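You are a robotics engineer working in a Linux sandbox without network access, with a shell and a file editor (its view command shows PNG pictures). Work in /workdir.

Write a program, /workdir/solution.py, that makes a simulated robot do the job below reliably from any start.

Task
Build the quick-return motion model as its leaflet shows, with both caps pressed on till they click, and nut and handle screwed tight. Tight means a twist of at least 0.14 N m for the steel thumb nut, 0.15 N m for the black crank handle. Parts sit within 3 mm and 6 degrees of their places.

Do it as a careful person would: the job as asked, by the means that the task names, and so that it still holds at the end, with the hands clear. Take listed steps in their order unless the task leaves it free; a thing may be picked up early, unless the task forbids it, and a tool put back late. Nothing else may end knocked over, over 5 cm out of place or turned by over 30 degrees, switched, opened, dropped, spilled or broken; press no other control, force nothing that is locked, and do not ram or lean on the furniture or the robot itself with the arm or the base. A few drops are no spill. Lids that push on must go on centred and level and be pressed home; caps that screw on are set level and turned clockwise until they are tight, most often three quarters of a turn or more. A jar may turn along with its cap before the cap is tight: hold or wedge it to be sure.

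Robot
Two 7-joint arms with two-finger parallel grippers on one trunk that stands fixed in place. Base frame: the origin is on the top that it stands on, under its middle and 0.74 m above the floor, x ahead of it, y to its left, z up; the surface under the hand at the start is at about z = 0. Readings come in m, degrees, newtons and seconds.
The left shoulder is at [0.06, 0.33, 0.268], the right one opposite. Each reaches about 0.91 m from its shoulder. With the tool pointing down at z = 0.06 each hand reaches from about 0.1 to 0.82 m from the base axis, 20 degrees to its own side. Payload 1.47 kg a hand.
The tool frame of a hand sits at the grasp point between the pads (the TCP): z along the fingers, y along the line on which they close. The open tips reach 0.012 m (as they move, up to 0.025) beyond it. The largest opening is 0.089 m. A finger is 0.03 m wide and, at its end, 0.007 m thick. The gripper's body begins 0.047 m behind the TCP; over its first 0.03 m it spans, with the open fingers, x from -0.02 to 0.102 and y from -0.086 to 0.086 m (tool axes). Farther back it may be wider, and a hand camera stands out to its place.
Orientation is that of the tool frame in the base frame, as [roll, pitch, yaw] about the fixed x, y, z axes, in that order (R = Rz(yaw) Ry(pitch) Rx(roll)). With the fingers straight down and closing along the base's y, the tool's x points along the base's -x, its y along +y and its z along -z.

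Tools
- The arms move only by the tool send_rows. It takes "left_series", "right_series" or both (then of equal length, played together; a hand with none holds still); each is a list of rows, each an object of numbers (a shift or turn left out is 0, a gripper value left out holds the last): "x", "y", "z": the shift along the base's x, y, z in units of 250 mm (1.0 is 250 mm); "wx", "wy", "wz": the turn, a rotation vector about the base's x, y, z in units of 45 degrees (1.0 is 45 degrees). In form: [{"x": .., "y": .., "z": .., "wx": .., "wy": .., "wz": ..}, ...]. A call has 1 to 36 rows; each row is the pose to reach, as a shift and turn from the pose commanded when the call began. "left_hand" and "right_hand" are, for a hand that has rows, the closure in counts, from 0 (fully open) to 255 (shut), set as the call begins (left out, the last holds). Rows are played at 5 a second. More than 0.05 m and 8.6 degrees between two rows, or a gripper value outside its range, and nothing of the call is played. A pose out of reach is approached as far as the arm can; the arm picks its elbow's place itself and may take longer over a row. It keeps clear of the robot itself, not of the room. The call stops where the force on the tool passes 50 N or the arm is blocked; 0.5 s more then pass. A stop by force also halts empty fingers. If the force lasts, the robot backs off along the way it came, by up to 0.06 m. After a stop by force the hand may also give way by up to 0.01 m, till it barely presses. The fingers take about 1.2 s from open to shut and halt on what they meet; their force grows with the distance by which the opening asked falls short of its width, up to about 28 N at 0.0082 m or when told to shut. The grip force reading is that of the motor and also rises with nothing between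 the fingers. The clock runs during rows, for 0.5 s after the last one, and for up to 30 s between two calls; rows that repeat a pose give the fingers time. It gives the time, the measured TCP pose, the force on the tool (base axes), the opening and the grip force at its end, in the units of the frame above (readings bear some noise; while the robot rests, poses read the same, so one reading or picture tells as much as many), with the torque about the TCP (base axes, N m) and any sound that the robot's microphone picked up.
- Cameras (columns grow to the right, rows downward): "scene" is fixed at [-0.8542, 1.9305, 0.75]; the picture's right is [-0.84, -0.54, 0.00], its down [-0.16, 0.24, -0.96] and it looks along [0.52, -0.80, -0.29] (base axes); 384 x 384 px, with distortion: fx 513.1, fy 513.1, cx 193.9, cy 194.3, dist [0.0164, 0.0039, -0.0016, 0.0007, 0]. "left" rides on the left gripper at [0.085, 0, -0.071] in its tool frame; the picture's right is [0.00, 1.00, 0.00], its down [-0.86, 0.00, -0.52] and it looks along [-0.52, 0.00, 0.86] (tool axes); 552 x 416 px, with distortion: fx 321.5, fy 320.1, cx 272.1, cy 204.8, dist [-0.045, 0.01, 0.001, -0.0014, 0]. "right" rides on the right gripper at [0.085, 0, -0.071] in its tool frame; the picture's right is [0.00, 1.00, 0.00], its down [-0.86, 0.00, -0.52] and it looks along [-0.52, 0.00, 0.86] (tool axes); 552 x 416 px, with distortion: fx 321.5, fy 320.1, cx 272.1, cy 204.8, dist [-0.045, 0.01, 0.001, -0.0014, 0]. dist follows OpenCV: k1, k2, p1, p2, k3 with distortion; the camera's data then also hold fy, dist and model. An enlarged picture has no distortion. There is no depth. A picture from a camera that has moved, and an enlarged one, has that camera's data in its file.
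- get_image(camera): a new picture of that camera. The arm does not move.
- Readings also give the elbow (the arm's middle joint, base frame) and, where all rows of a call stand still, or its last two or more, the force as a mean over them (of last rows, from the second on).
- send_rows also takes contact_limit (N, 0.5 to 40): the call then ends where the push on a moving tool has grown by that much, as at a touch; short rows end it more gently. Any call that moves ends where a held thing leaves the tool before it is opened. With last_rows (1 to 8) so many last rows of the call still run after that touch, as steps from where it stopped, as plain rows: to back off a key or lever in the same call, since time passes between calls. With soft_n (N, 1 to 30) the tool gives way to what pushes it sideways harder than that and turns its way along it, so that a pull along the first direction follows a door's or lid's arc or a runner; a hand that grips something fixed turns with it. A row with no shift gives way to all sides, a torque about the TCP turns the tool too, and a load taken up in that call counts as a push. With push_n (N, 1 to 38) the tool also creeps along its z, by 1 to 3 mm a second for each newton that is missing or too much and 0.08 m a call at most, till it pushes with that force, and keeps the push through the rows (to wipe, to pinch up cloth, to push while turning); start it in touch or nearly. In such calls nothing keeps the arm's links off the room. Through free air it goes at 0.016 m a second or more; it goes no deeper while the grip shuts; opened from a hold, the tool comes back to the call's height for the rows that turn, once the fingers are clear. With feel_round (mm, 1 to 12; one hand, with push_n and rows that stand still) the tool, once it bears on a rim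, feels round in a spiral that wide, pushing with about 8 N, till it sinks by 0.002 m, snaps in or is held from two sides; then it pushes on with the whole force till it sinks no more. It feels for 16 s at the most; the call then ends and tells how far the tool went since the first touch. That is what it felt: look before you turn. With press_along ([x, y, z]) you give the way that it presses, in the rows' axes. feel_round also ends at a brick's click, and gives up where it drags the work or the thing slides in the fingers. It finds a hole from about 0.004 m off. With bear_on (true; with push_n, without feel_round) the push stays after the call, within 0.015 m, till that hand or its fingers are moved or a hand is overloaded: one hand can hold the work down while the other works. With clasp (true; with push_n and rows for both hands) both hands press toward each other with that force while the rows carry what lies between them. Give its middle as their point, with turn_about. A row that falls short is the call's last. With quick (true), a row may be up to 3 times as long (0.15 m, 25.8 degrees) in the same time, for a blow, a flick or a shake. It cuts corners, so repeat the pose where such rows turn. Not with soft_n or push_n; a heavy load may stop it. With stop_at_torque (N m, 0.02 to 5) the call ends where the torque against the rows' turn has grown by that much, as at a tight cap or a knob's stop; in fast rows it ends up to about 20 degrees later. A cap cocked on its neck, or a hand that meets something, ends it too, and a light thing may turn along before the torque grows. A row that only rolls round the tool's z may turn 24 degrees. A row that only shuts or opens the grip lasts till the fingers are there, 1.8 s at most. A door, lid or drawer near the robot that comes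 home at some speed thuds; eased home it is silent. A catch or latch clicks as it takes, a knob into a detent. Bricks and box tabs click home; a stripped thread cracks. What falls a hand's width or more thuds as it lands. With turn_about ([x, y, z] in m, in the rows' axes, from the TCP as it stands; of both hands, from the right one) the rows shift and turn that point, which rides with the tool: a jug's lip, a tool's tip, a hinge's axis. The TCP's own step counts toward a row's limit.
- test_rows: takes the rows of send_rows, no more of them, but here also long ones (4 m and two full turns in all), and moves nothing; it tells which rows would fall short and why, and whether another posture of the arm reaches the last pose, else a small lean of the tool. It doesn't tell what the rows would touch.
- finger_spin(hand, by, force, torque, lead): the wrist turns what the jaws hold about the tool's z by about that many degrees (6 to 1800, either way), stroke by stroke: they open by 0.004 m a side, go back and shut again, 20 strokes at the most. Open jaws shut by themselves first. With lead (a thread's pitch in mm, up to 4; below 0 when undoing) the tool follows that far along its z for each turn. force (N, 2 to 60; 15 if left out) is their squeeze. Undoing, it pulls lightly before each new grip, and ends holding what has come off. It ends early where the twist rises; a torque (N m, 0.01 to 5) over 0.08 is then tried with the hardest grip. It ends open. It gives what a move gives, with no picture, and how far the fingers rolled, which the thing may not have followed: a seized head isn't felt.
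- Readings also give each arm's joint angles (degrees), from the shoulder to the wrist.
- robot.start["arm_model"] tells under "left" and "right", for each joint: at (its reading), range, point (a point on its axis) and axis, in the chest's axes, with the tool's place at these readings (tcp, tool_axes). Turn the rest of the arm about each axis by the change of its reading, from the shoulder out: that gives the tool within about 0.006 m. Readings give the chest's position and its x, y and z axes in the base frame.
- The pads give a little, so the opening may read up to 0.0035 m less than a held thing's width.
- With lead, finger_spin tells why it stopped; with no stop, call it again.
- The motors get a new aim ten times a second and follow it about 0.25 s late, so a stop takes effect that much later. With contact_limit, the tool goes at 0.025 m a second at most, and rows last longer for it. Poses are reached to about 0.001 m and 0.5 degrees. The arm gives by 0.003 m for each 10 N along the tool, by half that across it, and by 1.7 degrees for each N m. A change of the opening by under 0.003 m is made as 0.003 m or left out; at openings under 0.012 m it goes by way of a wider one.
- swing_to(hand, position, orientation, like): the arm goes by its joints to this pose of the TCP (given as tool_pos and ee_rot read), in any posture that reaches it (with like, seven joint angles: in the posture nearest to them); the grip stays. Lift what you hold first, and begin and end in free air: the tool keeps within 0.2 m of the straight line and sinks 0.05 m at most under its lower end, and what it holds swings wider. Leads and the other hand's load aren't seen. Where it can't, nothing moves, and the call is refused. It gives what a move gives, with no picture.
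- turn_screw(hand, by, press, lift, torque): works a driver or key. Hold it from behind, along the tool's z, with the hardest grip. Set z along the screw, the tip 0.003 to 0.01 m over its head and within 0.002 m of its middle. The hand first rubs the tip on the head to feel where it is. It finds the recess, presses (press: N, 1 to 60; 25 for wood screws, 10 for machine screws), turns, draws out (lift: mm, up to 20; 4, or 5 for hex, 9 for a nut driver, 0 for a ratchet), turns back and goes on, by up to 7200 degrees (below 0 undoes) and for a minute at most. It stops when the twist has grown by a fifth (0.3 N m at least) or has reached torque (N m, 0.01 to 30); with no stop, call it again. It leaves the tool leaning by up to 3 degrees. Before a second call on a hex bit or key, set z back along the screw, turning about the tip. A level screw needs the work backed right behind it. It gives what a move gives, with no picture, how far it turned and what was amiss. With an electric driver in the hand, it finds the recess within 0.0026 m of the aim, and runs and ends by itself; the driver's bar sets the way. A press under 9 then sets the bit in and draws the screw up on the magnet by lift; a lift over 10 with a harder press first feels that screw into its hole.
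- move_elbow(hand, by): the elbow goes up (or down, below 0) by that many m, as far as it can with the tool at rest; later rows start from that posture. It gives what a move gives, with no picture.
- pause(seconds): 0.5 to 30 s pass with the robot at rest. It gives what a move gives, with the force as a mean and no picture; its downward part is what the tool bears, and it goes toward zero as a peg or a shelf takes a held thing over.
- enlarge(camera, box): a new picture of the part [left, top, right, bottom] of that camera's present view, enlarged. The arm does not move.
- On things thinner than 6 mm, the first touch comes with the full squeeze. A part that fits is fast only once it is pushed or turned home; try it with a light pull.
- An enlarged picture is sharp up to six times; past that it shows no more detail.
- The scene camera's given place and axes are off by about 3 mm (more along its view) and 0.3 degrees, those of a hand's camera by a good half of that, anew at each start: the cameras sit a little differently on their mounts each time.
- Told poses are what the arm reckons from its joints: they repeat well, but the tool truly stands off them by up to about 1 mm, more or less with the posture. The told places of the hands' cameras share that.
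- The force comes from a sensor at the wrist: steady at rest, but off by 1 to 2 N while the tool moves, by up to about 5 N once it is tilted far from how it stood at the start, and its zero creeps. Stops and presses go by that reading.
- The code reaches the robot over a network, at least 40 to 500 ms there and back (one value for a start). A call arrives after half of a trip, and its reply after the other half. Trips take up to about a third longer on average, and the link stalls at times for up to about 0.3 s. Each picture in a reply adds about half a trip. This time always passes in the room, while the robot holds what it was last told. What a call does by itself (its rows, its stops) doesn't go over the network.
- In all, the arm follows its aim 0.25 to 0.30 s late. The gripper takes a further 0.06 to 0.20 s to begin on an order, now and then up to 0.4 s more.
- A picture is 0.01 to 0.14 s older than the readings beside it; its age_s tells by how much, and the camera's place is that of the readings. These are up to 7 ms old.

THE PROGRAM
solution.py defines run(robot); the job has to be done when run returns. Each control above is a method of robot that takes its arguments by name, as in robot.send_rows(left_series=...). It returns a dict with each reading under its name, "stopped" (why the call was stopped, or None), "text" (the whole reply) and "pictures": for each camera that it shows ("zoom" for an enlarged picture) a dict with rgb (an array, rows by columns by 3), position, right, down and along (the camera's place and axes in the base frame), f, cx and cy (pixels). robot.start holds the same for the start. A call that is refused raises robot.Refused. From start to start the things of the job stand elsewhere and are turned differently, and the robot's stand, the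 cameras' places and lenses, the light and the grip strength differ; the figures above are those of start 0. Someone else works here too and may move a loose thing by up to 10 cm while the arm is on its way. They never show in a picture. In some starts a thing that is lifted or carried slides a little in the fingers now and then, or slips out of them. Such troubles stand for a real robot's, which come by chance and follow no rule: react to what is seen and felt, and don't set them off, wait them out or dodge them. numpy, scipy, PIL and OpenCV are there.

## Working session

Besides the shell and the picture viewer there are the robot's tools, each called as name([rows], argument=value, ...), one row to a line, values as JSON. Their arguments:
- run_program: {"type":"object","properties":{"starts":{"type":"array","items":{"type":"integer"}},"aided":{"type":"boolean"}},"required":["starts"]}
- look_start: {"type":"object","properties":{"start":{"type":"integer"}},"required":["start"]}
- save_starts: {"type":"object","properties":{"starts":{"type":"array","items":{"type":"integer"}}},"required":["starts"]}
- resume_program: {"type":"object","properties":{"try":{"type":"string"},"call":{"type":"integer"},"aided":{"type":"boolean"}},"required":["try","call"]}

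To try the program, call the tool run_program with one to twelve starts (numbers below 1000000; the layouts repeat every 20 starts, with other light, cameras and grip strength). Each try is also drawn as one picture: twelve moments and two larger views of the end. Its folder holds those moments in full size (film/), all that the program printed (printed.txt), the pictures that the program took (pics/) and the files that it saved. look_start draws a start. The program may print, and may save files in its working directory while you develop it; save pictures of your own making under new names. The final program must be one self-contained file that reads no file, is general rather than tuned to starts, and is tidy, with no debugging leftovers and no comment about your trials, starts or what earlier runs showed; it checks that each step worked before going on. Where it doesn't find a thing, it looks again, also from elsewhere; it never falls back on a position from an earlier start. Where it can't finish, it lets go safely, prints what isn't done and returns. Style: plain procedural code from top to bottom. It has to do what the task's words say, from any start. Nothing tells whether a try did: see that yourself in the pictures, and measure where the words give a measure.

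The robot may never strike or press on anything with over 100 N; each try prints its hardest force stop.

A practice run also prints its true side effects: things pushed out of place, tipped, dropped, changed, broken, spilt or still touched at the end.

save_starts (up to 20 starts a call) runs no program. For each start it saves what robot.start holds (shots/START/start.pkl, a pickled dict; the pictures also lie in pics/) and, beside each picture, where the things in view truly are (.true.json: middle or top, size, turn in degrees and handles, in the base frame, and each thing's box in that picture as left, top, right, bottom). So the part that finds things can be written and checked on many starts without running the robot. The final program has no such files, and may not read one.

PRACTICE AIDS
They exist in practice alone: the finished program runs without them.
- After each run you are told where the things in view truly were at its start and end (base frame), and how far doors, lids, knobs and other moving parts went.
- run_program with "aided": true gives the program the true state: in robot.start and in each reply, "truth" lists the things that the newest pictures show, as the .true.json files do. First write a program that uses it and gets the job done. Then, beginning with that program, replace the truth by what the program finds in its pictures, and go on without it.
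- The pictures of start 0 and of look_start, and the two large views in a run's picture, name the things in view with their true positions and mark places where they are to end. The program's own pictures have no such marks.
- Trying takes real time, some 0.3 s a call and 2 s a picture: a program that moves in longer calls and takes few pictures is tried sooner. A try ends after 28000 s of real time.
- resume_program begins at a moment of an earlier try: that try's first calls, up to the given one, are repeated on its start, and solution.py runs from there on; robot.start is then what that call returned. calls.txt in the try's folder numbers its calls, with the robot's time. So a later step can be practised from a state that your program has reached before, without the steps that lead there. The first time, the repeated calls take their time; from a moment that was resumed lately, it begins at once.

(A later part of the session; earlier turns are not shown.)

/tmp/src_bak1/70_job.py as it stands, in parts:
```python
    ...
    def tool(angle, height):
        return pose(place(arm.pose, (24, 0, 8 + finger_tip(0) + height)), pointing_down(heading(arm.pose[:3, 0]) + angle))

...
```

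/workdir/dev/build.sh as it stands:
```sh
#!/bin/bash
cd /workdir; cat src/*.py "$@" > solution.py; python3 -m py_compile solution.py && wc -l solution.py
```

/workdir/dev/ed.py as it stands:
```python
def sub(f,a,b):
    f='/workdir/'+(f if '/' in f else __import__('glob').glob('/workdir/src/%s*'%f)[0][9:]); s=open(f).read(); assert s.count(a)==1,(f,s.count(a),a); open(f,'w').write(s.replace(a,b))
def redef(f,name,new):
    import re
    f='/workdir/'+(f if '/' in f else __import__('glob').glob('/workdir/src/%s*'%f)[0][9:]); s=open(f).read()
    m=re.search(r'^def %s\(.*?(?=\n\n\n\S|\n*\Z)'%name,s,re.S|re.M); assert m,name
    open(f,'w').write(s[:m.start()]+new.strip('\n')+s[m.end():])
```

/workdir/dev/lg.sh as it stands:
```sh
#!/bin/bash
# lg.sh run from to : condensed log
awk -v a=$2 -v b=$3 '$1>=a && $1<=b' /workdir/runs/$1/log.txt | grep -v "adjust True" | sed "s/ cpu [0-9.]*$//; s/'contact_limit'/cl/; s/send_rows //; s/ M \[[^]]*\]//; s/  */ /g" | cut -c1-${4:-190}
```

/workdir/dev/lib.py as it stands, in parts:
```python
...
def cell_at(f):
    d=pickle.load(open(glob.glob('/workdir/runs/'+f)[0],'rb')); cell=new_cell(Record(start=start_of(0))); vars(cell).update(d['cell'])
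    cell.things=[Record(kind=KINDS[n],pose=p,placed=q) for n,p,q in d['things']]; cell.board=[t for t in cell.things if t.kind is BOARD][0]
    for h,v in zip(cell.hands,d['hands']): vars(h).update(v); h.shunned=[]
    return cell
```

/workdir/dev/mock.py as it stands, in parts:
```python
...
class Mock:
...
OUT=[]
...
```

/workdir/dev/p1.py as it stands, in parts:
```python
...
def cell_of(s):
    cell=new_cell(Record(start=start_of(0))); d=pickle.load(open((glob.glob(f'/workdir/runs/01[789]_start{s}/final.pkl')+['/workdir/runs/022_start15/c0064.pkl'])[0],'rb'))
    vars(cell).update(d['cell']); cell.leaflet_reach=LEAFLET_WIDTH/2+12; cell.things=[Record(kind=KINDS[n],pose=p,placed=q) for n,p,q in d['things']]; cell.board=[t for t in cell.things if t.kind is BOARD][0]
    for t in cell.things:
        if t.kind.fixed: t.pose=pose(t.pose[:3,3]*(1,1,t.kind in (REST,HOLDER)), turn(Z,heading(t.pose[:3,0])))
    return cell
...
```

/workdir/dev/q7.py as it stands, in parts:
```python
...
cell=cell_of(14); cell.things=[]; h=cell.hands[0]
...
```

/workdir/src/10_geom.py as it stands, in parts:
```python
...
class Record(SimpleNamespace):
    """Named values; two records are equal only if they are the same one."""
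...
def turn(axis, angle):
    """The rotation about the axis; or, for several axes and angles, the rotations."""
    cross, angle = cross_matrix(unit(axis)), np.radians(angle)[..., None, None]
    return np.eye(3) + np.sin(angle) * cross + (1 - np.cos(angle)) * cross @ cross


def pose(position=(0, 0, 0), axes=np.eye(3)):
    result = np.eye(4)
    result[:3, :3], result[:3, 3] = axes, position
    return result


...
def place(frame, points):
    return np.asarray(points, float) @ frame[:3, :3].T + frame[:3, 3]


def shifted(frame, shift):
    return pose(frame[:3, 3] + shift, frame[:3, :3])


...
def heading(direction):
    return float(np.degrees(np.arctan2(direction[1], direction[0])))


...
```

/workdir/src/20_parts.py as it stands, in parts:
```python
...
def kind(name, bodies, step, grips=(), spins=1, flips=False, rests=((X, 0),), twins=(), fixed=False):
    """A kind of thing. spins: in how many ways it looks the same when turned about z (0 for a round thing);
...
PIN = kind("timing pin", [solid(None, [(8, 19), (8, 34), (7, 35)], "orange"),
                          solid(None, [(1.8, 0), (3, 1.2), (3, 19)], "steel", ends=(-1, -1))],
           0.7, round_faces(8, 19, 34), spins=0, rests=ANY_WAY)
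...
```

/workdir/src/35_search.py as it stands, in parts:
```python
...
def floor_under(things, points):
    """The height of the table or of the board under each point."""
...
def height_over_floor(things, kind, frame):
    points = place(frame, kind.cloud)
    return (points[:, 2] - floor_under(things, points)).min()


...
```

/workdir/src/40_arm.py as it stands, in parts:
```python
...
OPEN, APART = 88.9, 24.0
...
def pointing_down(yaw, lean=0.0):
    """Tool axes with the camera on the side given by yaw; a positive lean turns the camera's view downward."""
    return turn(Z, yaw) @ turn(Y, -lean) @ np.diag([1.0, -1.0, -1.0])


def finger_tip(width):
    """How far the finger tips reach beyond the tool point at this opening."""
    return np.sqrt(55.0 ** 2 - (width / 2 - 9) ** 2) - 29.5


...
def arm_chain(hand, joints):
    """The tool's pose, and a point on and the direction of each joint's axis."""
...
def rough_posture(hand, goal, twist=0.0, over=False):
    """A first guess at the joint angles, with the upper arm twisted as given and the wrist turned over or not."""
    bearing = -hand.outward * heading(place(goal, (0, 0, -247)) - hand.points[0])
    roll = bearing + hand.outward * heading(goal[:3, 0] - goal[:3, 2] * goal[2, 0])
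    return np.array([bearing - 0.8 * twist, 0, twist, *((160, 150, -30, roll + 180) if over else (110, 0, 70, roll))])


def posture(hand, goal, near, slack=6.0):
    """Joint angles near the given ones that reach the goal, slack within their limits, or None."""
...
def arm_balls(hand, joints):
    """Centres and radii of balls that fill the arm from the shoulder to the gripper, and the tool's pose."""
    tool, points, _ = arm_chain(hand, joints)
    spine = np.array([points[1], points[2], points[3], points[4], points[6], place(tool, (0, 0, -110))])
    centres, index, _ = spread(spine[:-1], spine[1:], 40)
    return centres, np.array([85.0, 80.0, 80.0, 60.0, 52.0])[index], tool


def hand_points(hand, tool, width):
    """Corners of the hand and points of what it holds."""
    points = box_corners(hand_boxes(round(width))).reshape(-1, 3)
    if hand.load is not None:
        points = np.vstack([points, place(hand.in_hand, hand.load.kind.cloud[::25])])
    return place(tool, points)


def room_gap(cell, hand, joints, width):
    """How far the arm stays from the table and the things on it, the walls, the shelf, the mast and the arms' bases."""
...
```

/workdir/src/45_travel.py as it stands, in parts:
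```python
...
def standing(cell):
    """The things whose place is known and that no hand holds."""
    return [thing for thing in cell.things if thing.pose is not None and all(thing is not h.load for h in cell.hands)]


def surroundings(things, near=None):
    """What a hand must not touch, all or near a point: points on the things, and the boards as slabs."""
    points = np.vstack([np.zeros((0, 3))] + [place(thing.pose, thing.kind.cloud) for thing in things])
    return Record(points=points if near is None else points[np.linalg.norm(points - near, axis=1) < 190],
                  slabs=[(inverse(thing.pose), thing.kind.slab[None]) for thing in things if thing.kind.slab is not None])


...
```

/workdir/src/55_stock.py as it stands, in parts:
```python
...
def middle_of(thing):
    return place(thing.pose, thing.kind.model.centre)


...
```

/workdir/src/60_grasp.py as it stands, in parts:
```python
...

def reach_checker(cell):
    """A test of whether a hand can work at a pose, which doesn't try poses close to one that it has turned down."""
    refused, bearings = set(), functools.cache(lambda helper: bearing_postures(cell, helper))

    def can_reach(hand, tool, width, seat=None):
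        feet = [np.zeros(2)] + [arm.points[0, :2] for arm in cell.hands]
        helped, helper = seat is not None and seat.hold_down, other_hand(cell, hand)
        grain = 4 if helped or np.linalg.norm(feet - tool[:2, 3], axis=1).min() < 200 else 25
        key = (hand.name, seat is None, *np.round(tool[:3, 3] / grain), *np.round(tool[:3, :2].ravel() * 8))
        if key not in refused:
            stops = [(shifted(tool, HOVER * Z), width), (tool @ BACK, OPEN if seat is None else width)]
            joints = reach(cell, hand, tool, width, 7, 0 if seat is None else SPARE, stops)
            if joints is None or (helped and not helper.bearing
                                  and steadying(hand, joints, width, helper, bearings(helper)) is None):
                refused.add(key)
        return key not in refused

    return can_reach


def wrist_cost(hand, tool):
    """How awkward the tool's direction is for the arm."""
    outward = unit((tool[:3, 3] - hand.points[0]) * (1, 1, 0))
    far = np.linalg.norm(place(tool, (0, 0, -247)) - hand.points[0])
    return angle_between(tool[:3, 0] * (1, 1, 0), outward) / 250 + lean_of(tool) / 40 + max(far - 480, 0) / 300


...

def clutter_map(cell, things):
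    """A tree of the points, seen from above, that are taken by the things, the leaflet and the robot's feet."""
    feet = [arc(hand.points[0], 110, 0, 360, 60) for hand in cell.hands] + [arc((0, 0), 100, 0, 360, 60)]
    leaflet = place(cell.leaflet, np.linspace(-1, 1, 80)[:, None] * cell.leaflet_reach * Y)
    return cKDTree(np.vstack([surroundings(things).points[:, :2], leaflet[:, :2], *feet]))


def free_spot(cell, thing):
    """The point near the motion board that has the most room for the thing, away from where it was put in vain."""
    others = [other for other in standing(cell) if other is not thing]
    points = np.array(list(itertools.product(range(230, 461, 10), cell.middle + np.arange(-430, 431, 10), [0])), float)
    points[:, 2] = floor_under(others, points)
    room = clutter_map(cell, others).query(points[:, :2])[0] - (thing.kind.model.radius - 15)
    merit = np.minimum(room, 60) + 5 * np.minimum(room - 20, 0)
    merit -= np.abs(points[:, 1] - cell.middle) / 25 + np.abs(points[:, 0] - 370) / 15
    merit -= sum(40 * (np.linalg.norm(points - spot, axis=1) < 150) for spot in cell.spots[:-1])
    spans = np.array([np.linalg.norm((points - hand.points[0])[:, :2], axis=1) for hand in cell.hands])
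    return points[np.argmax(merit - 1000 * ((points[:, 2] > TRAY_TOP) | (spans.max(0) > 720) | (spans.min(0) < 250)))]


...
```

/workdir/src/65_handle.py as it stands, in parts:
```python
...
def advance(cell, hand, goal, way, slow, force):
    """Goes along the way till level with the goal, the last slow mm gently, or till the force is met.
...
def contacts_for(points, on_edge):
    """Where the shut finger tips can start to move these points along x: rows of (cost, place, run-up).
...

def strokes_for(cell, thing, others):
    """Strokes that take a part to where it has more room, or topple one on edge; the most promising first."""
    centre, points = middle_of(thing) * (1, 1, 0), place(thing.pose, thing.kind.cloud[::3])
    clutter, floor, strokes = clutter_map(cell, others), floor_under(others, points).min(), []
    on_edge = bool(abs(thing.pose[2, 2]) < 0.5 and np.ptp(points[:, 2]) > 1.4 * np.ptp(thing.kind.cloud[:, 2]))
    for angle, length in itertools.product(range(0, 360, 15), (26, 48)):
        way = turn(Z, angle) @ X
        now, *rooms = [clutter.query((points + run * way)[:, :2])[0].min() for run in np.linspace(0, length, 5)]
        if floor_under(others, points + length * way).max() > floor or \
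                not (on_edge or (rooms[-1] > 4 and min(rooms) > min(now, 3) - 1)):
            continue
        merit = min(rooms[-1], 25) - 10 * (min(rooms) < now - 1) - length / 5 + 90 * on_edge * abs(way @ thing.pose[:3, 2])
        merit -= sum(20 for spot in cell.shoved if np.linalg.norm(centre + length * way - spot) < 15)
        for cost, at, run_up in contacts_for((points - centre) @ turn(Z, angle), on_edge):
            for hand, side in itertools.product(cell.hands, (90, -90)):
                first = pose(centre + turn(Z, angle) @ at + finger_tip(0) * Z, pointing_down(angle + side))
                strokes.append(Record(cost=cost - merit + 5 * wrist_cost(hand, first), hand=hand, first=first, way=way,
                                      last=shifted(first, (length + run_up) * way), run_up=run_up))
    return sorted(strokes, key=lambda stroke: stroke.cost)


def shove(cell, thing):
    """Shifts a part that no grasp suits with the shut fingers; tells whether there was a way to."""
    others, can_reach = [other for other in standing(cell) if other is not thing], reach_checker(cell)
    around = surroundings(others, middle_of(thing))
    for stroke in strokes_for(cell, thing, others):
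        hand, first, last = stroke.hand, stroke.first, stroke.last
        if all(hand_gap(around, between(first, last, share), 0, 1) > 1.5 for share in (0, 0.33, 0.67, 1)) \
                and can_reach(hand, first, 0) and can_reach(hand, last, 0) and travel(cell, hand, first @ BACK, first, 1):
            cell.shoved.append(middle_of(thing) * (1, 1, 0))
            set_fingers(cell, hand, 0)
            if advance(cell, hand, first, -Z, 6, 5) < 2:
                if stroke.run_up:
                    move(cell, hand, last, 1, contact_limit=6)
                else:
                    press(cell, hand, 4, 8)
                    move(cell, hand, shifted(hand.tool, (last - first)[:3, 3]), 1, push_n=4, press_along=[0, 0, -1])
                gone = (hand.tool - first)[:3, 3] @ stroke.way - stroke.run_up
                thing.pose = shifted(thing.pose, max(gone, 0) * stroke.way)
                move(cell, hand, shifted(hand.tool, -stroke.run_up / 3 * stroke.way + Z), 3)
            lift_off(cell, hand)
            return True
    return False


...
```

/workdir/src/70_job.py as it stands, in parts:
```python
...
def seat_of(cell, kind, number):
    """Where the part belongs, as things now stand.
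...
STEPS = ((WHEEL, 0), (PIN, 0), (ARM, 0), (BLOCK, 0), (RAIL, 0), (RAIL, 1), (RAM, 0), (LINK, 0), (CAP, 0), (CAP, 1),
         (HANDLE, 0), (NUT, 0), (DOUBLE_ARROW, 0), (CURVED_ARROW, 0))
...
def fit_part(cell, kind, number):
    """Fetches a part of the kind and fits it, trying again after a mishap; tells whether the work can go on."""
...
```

View /workdir/runs/040_start65/film.png

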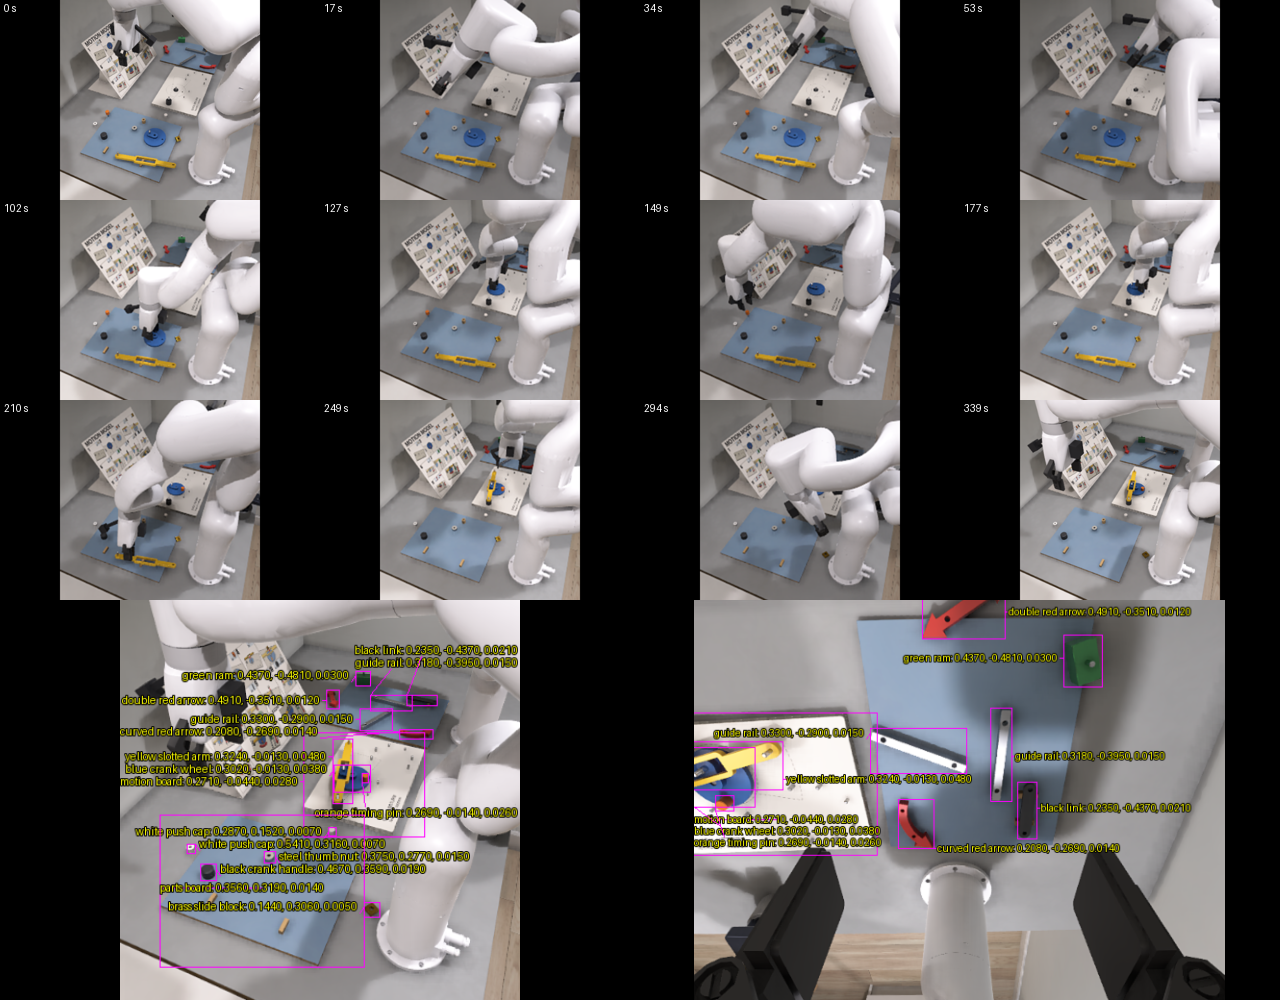

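```bash
cd /workdir; cat > /tmp/e.py <<'E'
exec(open('/workdir/dev/ed.py').read())
sub('60','''def reach_checker(cell):''','''def from_feet(cell, point):
    """The level offset of the point from the nearest of the robot's three feet."""
    return min(((point - foot) * (1, 1, 0) for foot in [np.zeros(3)] + [hand.points[0] for hand in cell.hands]),
               key=np.linalg.norm)


def reach_checker(cell):''')
sub('60','''        feet = [np.zeros(2)] + [arm.points[0, :2] for arm in cell.hands]
''','')
sub('60','np.linalg.norm(feet - tool[:2, 3], axis=1).min() < 200','np.linalg.norm(from_feet(cell, tool[:3, 3])) < 200')
redef('60','clutter_map','''def clutter_map(cell, things):
    """A tree of the points, seen from above, that are taken by the things and the leaflet."""
    leaflet = place(cell.leaflet, np.linspace(-1, 1, 80)[:, None] * cell.leaflet_reach * Y)
    return cKDTree(np.vstack([surroundings(things).points, leaflet])[:, :2])
''')
sub('60','''    room = clutter_map(cell, others).query(points[:, :2])[0] - (thing.kind.model.radius - 15)
''','''    off_feet = [np.linalg.norm(from_feet(cell, point)) - 110 for point in points]
    room = np.minimum(clutter_map(cell, others).query(points[:, :2])[0], off_feet) - (thing.kind.model.radius - 15)
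''')
redef('65','strokes_for','''def tips_at(point, axes):
    """The pose of the tool with these axes that puts the lowest edge or face of its shut finger tips at the point."""
    return pose(point - axes @ (finger_tip(0) * Z - (15.5, 7, 0) * np.sign(axes[2].round(3))), axes)


def strokes_for(cell, thing, others):
    """Strokes that take a part to where it has more room, or topple one on edge; the most promising first.

    Close to one of the robot's feet the tool may lean away from it.
    """
    centre, points = middle_of(thing) * (1, 1, 0), place(thing.pose, thing.kind.cloud[::3])
    clutter, floor, out, strokes = clutter_map(cell, others), floor_under(others, points).min(), from_feet(cell, centre), []
    on_edge = bool(abs(thing.pose[2, 2]) < 0.5 and np.ptp(points[:, 2]) > 1.4 * np.ptp(thing.kind.cloud[:, 2]))
    leaning = [turn(np.cross(Z, out), lean) @ pointing_down(heading(out) + yaw)
               for lean in (30, 45) for yaw in (0, 90, -90) if np.linalg.norm(out) < 170]
    for angle, length in itertools.product(range(0, 360, 15), (26, 48)):
        way, upright = turn(Z, angle) @ X, [pointing_down(angle + 90), pointing_down(angle - 90)]
        now, *rooms = [clutter.query((points + run * way)[:, :2])[0].min() for run in np.linspace(0, length, 5)]
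        if floor_under(others, points + length * way).max() > floor or \\
                not (on_edge or (rooms[-1] > 4 and min(rooms) > min(now, 3) - 1)):
            continue
        merit = (min(rooms[-1], 25) - 10 * (min(rooms) < now - 1) + min(np.linalg.norm(out + length * way), 170)
                 + 90 * on_edge * abs(way @ thing.pose[:3, 2]) - length / 5
                 - sum(20 for spot in cell.shoved if np.linalg.norm(centre + length * way - spot) < 15))
        for cost, at, run_up in contacts_for((points - centre) @ turn(Z, angle), on_edge):
            for hand, axes in itertools.product(cell.hands, upright + leaning * (run_up == 0)):
                first = tips_at(centre + turn(Z, angle) @ at, axes)
                awkward = 5 * wrist_cost(hand, first) + 8 * (np.linalg.norm((centre - hand.points[0])[:2]) < 170)
                strokes.append(Record(cost=cost + awkward - merit, hand=hand, first=first, way=way, run_up=run_up,
                                      last=shifted(first, (length + run_up) * way)))
    return sorted(strokes, key=lambda stroke: stroke.cost)
''')
sub('65','if advance(cell, hand, first, -Z, 6, 5) < 2:','if advance(cell, hand, first, first[:3, 2], 6, 5) < 2:')
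E
python3 /tmp/e.py; cat > dev/q21.py <<'E'
# a part put next to an arm's foot
import sys; seeds=range(int(sys.argv[1]),int(sys.argv[2])); sys.argv=sys.argv[:1]
exec(open('/workdir/dev/drop.py').read())
for seed in seeds:
    rng=np.random.default_rng(seed); s=int(rng.integers(20)); cell=cell_of(s); cell.robot=Mock(cell); cell.want=0; step=int(rng.integers(len(STEPS)))
    for k,n in STEPS[:step]:
        th=[t for t in cell.things if t.kind is k and not t.placed][0]; th.pose=seat_of(cell,k,n).pose; th.placed=True
    k,n=STEPS[step]; th=[t for t in cell.things if t.kind is k and not t.placed][0]; others=[o for o in standing(cell) if o is not th]; ar=surroundings(others)
    foot=cell.hands[int(middle_of(th)[1]<cell.middle)].points[0]*(1,1,0) if rng.uniform()<0.8 else np.zeros(3)
    for _ in range(3000):
        p=foot+turn(Z,rng.uniform(-65,65))@X*rng.uniform(80,135); R=turn(Z,rng.uniform(0,360))@(turn(X,90) if k is PIN else np.eye(3)); T=pose(p*(1,1,0)-R@k.model.centre,R); T=shifted(T,-Z*height_over_floor(others,k,T)); pts=place(T,k.cloud[::3]); fl=floor_under(others,pts)
        if np.linalg.norm((pts-foot)[:,:2],axis=1).min()>70 and np.ptp(fl)==0 and fl[0]<9 and cKDTree(ar.points[ar.points[:,2]>fl[0]+0.5][:,:2]).query(pts[:,:2])[0].min()>4: th.pose=T; break
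    else: continue
    OUT.clear(); t=time.time(); at=middle_of(th).round(); signal.alarm(150)
    try: r=fit_part(cell,k,n)
    except Late: r='LATE'
    signal.alarm(0); o=[]
    for x in OUT:
        if x not in o[-4:]: o.append(x)
    print(seed,'ok' if r is True else 'FAIL %s'%r,'L%d'%s,k.name,at[:2],'r%.0f'%np.linalg.norm((at-foot)[:2]),'%.0fs'%(time.time()-t),' '.join(o)[:170],flush=True)
E
(timeout 560 python3 dev/q21.py 0 40 > /tmp/a1.txt 2>&1 &); timeout 560 python3 dev/q21.py 100 140 > /tmp/a2.txt 2>&1; cat /tmp/a1.txt /tmp/a2.txt
```

```text
0 ok L17 push cap [101. 260.] r81 77s shove True [-12. -46.   0.] l1.1 lay 0 r0.6
1 ok L9 link [ 91. -95.] r132 2s r1.9
2 ok L16 slide block [124. 386.] r85 13s shove True [24. 42.  0.] l2.7
3 ok L16 timing pin [147. 401.] r112 2s l6.0+11p30
4 ok L14 curved arrow [ 133. -248.] r110 37s r4.2p15
5 ok L13 thumb nut [96.  3.] r96 5s l2.0p15 lay 0 l0.2
6 ok L8 link [ 122. -252.] r100 19s shove True [ 0. 26.  0.] r1.8
7 ok L18 push cap [75. 54.] r92 18s l2.6p15 lay 0 l0.6
8 ok L14 guide rail [ 77. -47.] r90 8s r3.4
9 ok L8 double arrow [ 110. -421.] r104 90s r5.7+11p30 lay 0 r1.0 r1.7 l5.9+11p30
10 ok L15 curved arrow [ 140. -417.] r118 29s r1.6 lay 0 l1.9
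11 ok L2 timing pin [139. 349.] r81 2s l6.7+11p45
12 ok L12 slide block [ 68. -58.] r89 10s shove True [ 34. -34.   0.] l2.8
13 ok L17 double arrow [60. 97.] r114 3s r2.3
14 ok L3 thumb nut [174. 387.] r127 4s l0.8+11
15 ok L18 push cap [ 77. -29.] r82 27s l3.1p15 lay 0 l0.8
16 ok L10 link [ 120. -409.] r99 16s shove True [ -0. -48.   0.] r1.8
17 ok L14 thumb nut [159. 343.] r100 13s l2.8p15 lay 0 r0.3
18 ok L17 guide rail [ 117. -447.] r130 9s r5.3+7p30
19 ok L11 guide rail [101. -15.] r102 4s r2.9p15
20 ok L17 slide block [131. 248.] r109 5s l4.1p15
21 ok L6 crank handle [135. 369.] r84 9s l2.9p30 lay 0 l0.8
22 ok L15 guide rail [ 117. -216.] r127 9s l4.1p15 [gap -9 104 lift [  95. -180.  111.] l15 [ 18.  34.  75. 125. -61.  47.  71.]]
23 ok L0 push cap [117. 266.] r86 22s r4.8p30 [gap -10 115 lift [120. 262. 112.] l30 [ 82.  23.  -2. 113.  47.  33.  91.]] lay 0 l0.6
24 ok L7 guide rail [ 167. -264.] r126 11s l4.0+11p15
25 ok L10 slotted arm [135. 388.] r95 16s l2.1
26 ok L17 ram [ 126. -429.] r119 10s r3.2p30
27 ok L0 push cap [124. 256.] r98 20s l4.0p30 lay 0 l0.6
28 ok L13 thumb nut [67. 46.] r81 11s shove True [42. 24.  0.] r0.3
29 ok L18 crank wheel [116. 445.] r128 15s l5.1p45 lay 0 l1.2
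30 ok L2 slide block [128. 240.] r113 6s l3.1
31 ok L10 double arrow [ 158. -289.] r106 14s r5.9+11p30
32 ok L17 slotted arm [158. 404.] r123 17s l1.4
100 ok L15 thumb nut [133. 292.] r82 20s shove True [ 24. -42.   0.] l0.3
101 ok L6 curved arrow [ 150. -262.] r113 45s r3.5p15
102 ok L8 slotted arm [141. 252.] r113 21s l3.3
103 ok L11 guide rail [ 124. -429.] r118 9s r3.9p15
104 ok L14 thumb nut [129. 278.] r86 19s shove True [ 24. -42.   0.] l0.2
105 ok L5 push cap [ 66. -85.] r108 2s r1.0
106 ok L10 curved arrow [ 127. -401.] r98 42s shove True [ -0. -48.   0.] r2.1
107 ok L2 push cap [180. 331.] r120 8s l4.3p30 lay 0 r0.6
108 ok L0 thumb nut [124. 254.] r99 11s l2.1p15 lay 0 l0.2
109 ok L11 link [134.  13.] r135 2s r1.7
110 ok L11 curved arrow [ 165. -275.] r118 55s r3.4p15 lay 0 l1.9
111 ok L9 slotted arm [135. 408.] r108 16s l2.3
112 ok L3 timing pin [63. 51.] r81 18s shove True [ 0. 48.  0.] l1.7p90 lay 90 l5.6+11p30
113 ok L5 crank wheel [121. 228.] r119 8s l4.3p30
114 ok L3 crank handle [177. 312.] r118 10s l1.4
115 ok L12 push cap [185. 343.] r126 25s r3.9p15 lay 0 r0.6
116 ok L4 slotted arm [ 67. 114.] r132 1s l1.5
117 ok L2 double arrow [ 120. -433.] r119 76s r3.9p15 lay 0 r6.7+11p30
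118 ok L7 curved arrow [  58. -102.] r117 4s r2.5
119 ok L8 curved arrow [ 112. -428.] r111 25s r3.8p15
120 ok L6 thumb nut [158. 268.] r116 8s l0.3
121 ok L5 push cap [143. 405.] r112 17s l4.1p30 lay 0 r0.6
122 ok L17 thumb nut [148. 305.] r92 10s shove True [-24. -42.   0.] l2.4p15 lay 0 r0.2
123 ok L0 push cap [133. 277.] r90 20s l4.1p30 lay 0 l0.6
124 ok L17 crank handle [119. 436.] r121 10s l3.4p30 lay 0 r0.4
125 ok L9 thumb nut [147. 308.] r90 11s l1.8p15 lay 0 l0.2
126 ok L6 crank wheel [  74. -111.] r133 1s r0.8
127 ok L10 crank wheel [190. 356.] r133 6s l4.5p30
128 ok L14 push cap [161. 315.] r102 21s l4.5p30 lay 0 r0.6
129 ok L11 guide rail [ 140. -229.] r129 7s r3.3p15
130 ok L14 ram [ 153. -374.] r103 10s r3.4p30
131 ok L9 push cap [148. 337.] r88 19s l3.7p30 lay 0 l1.2
```

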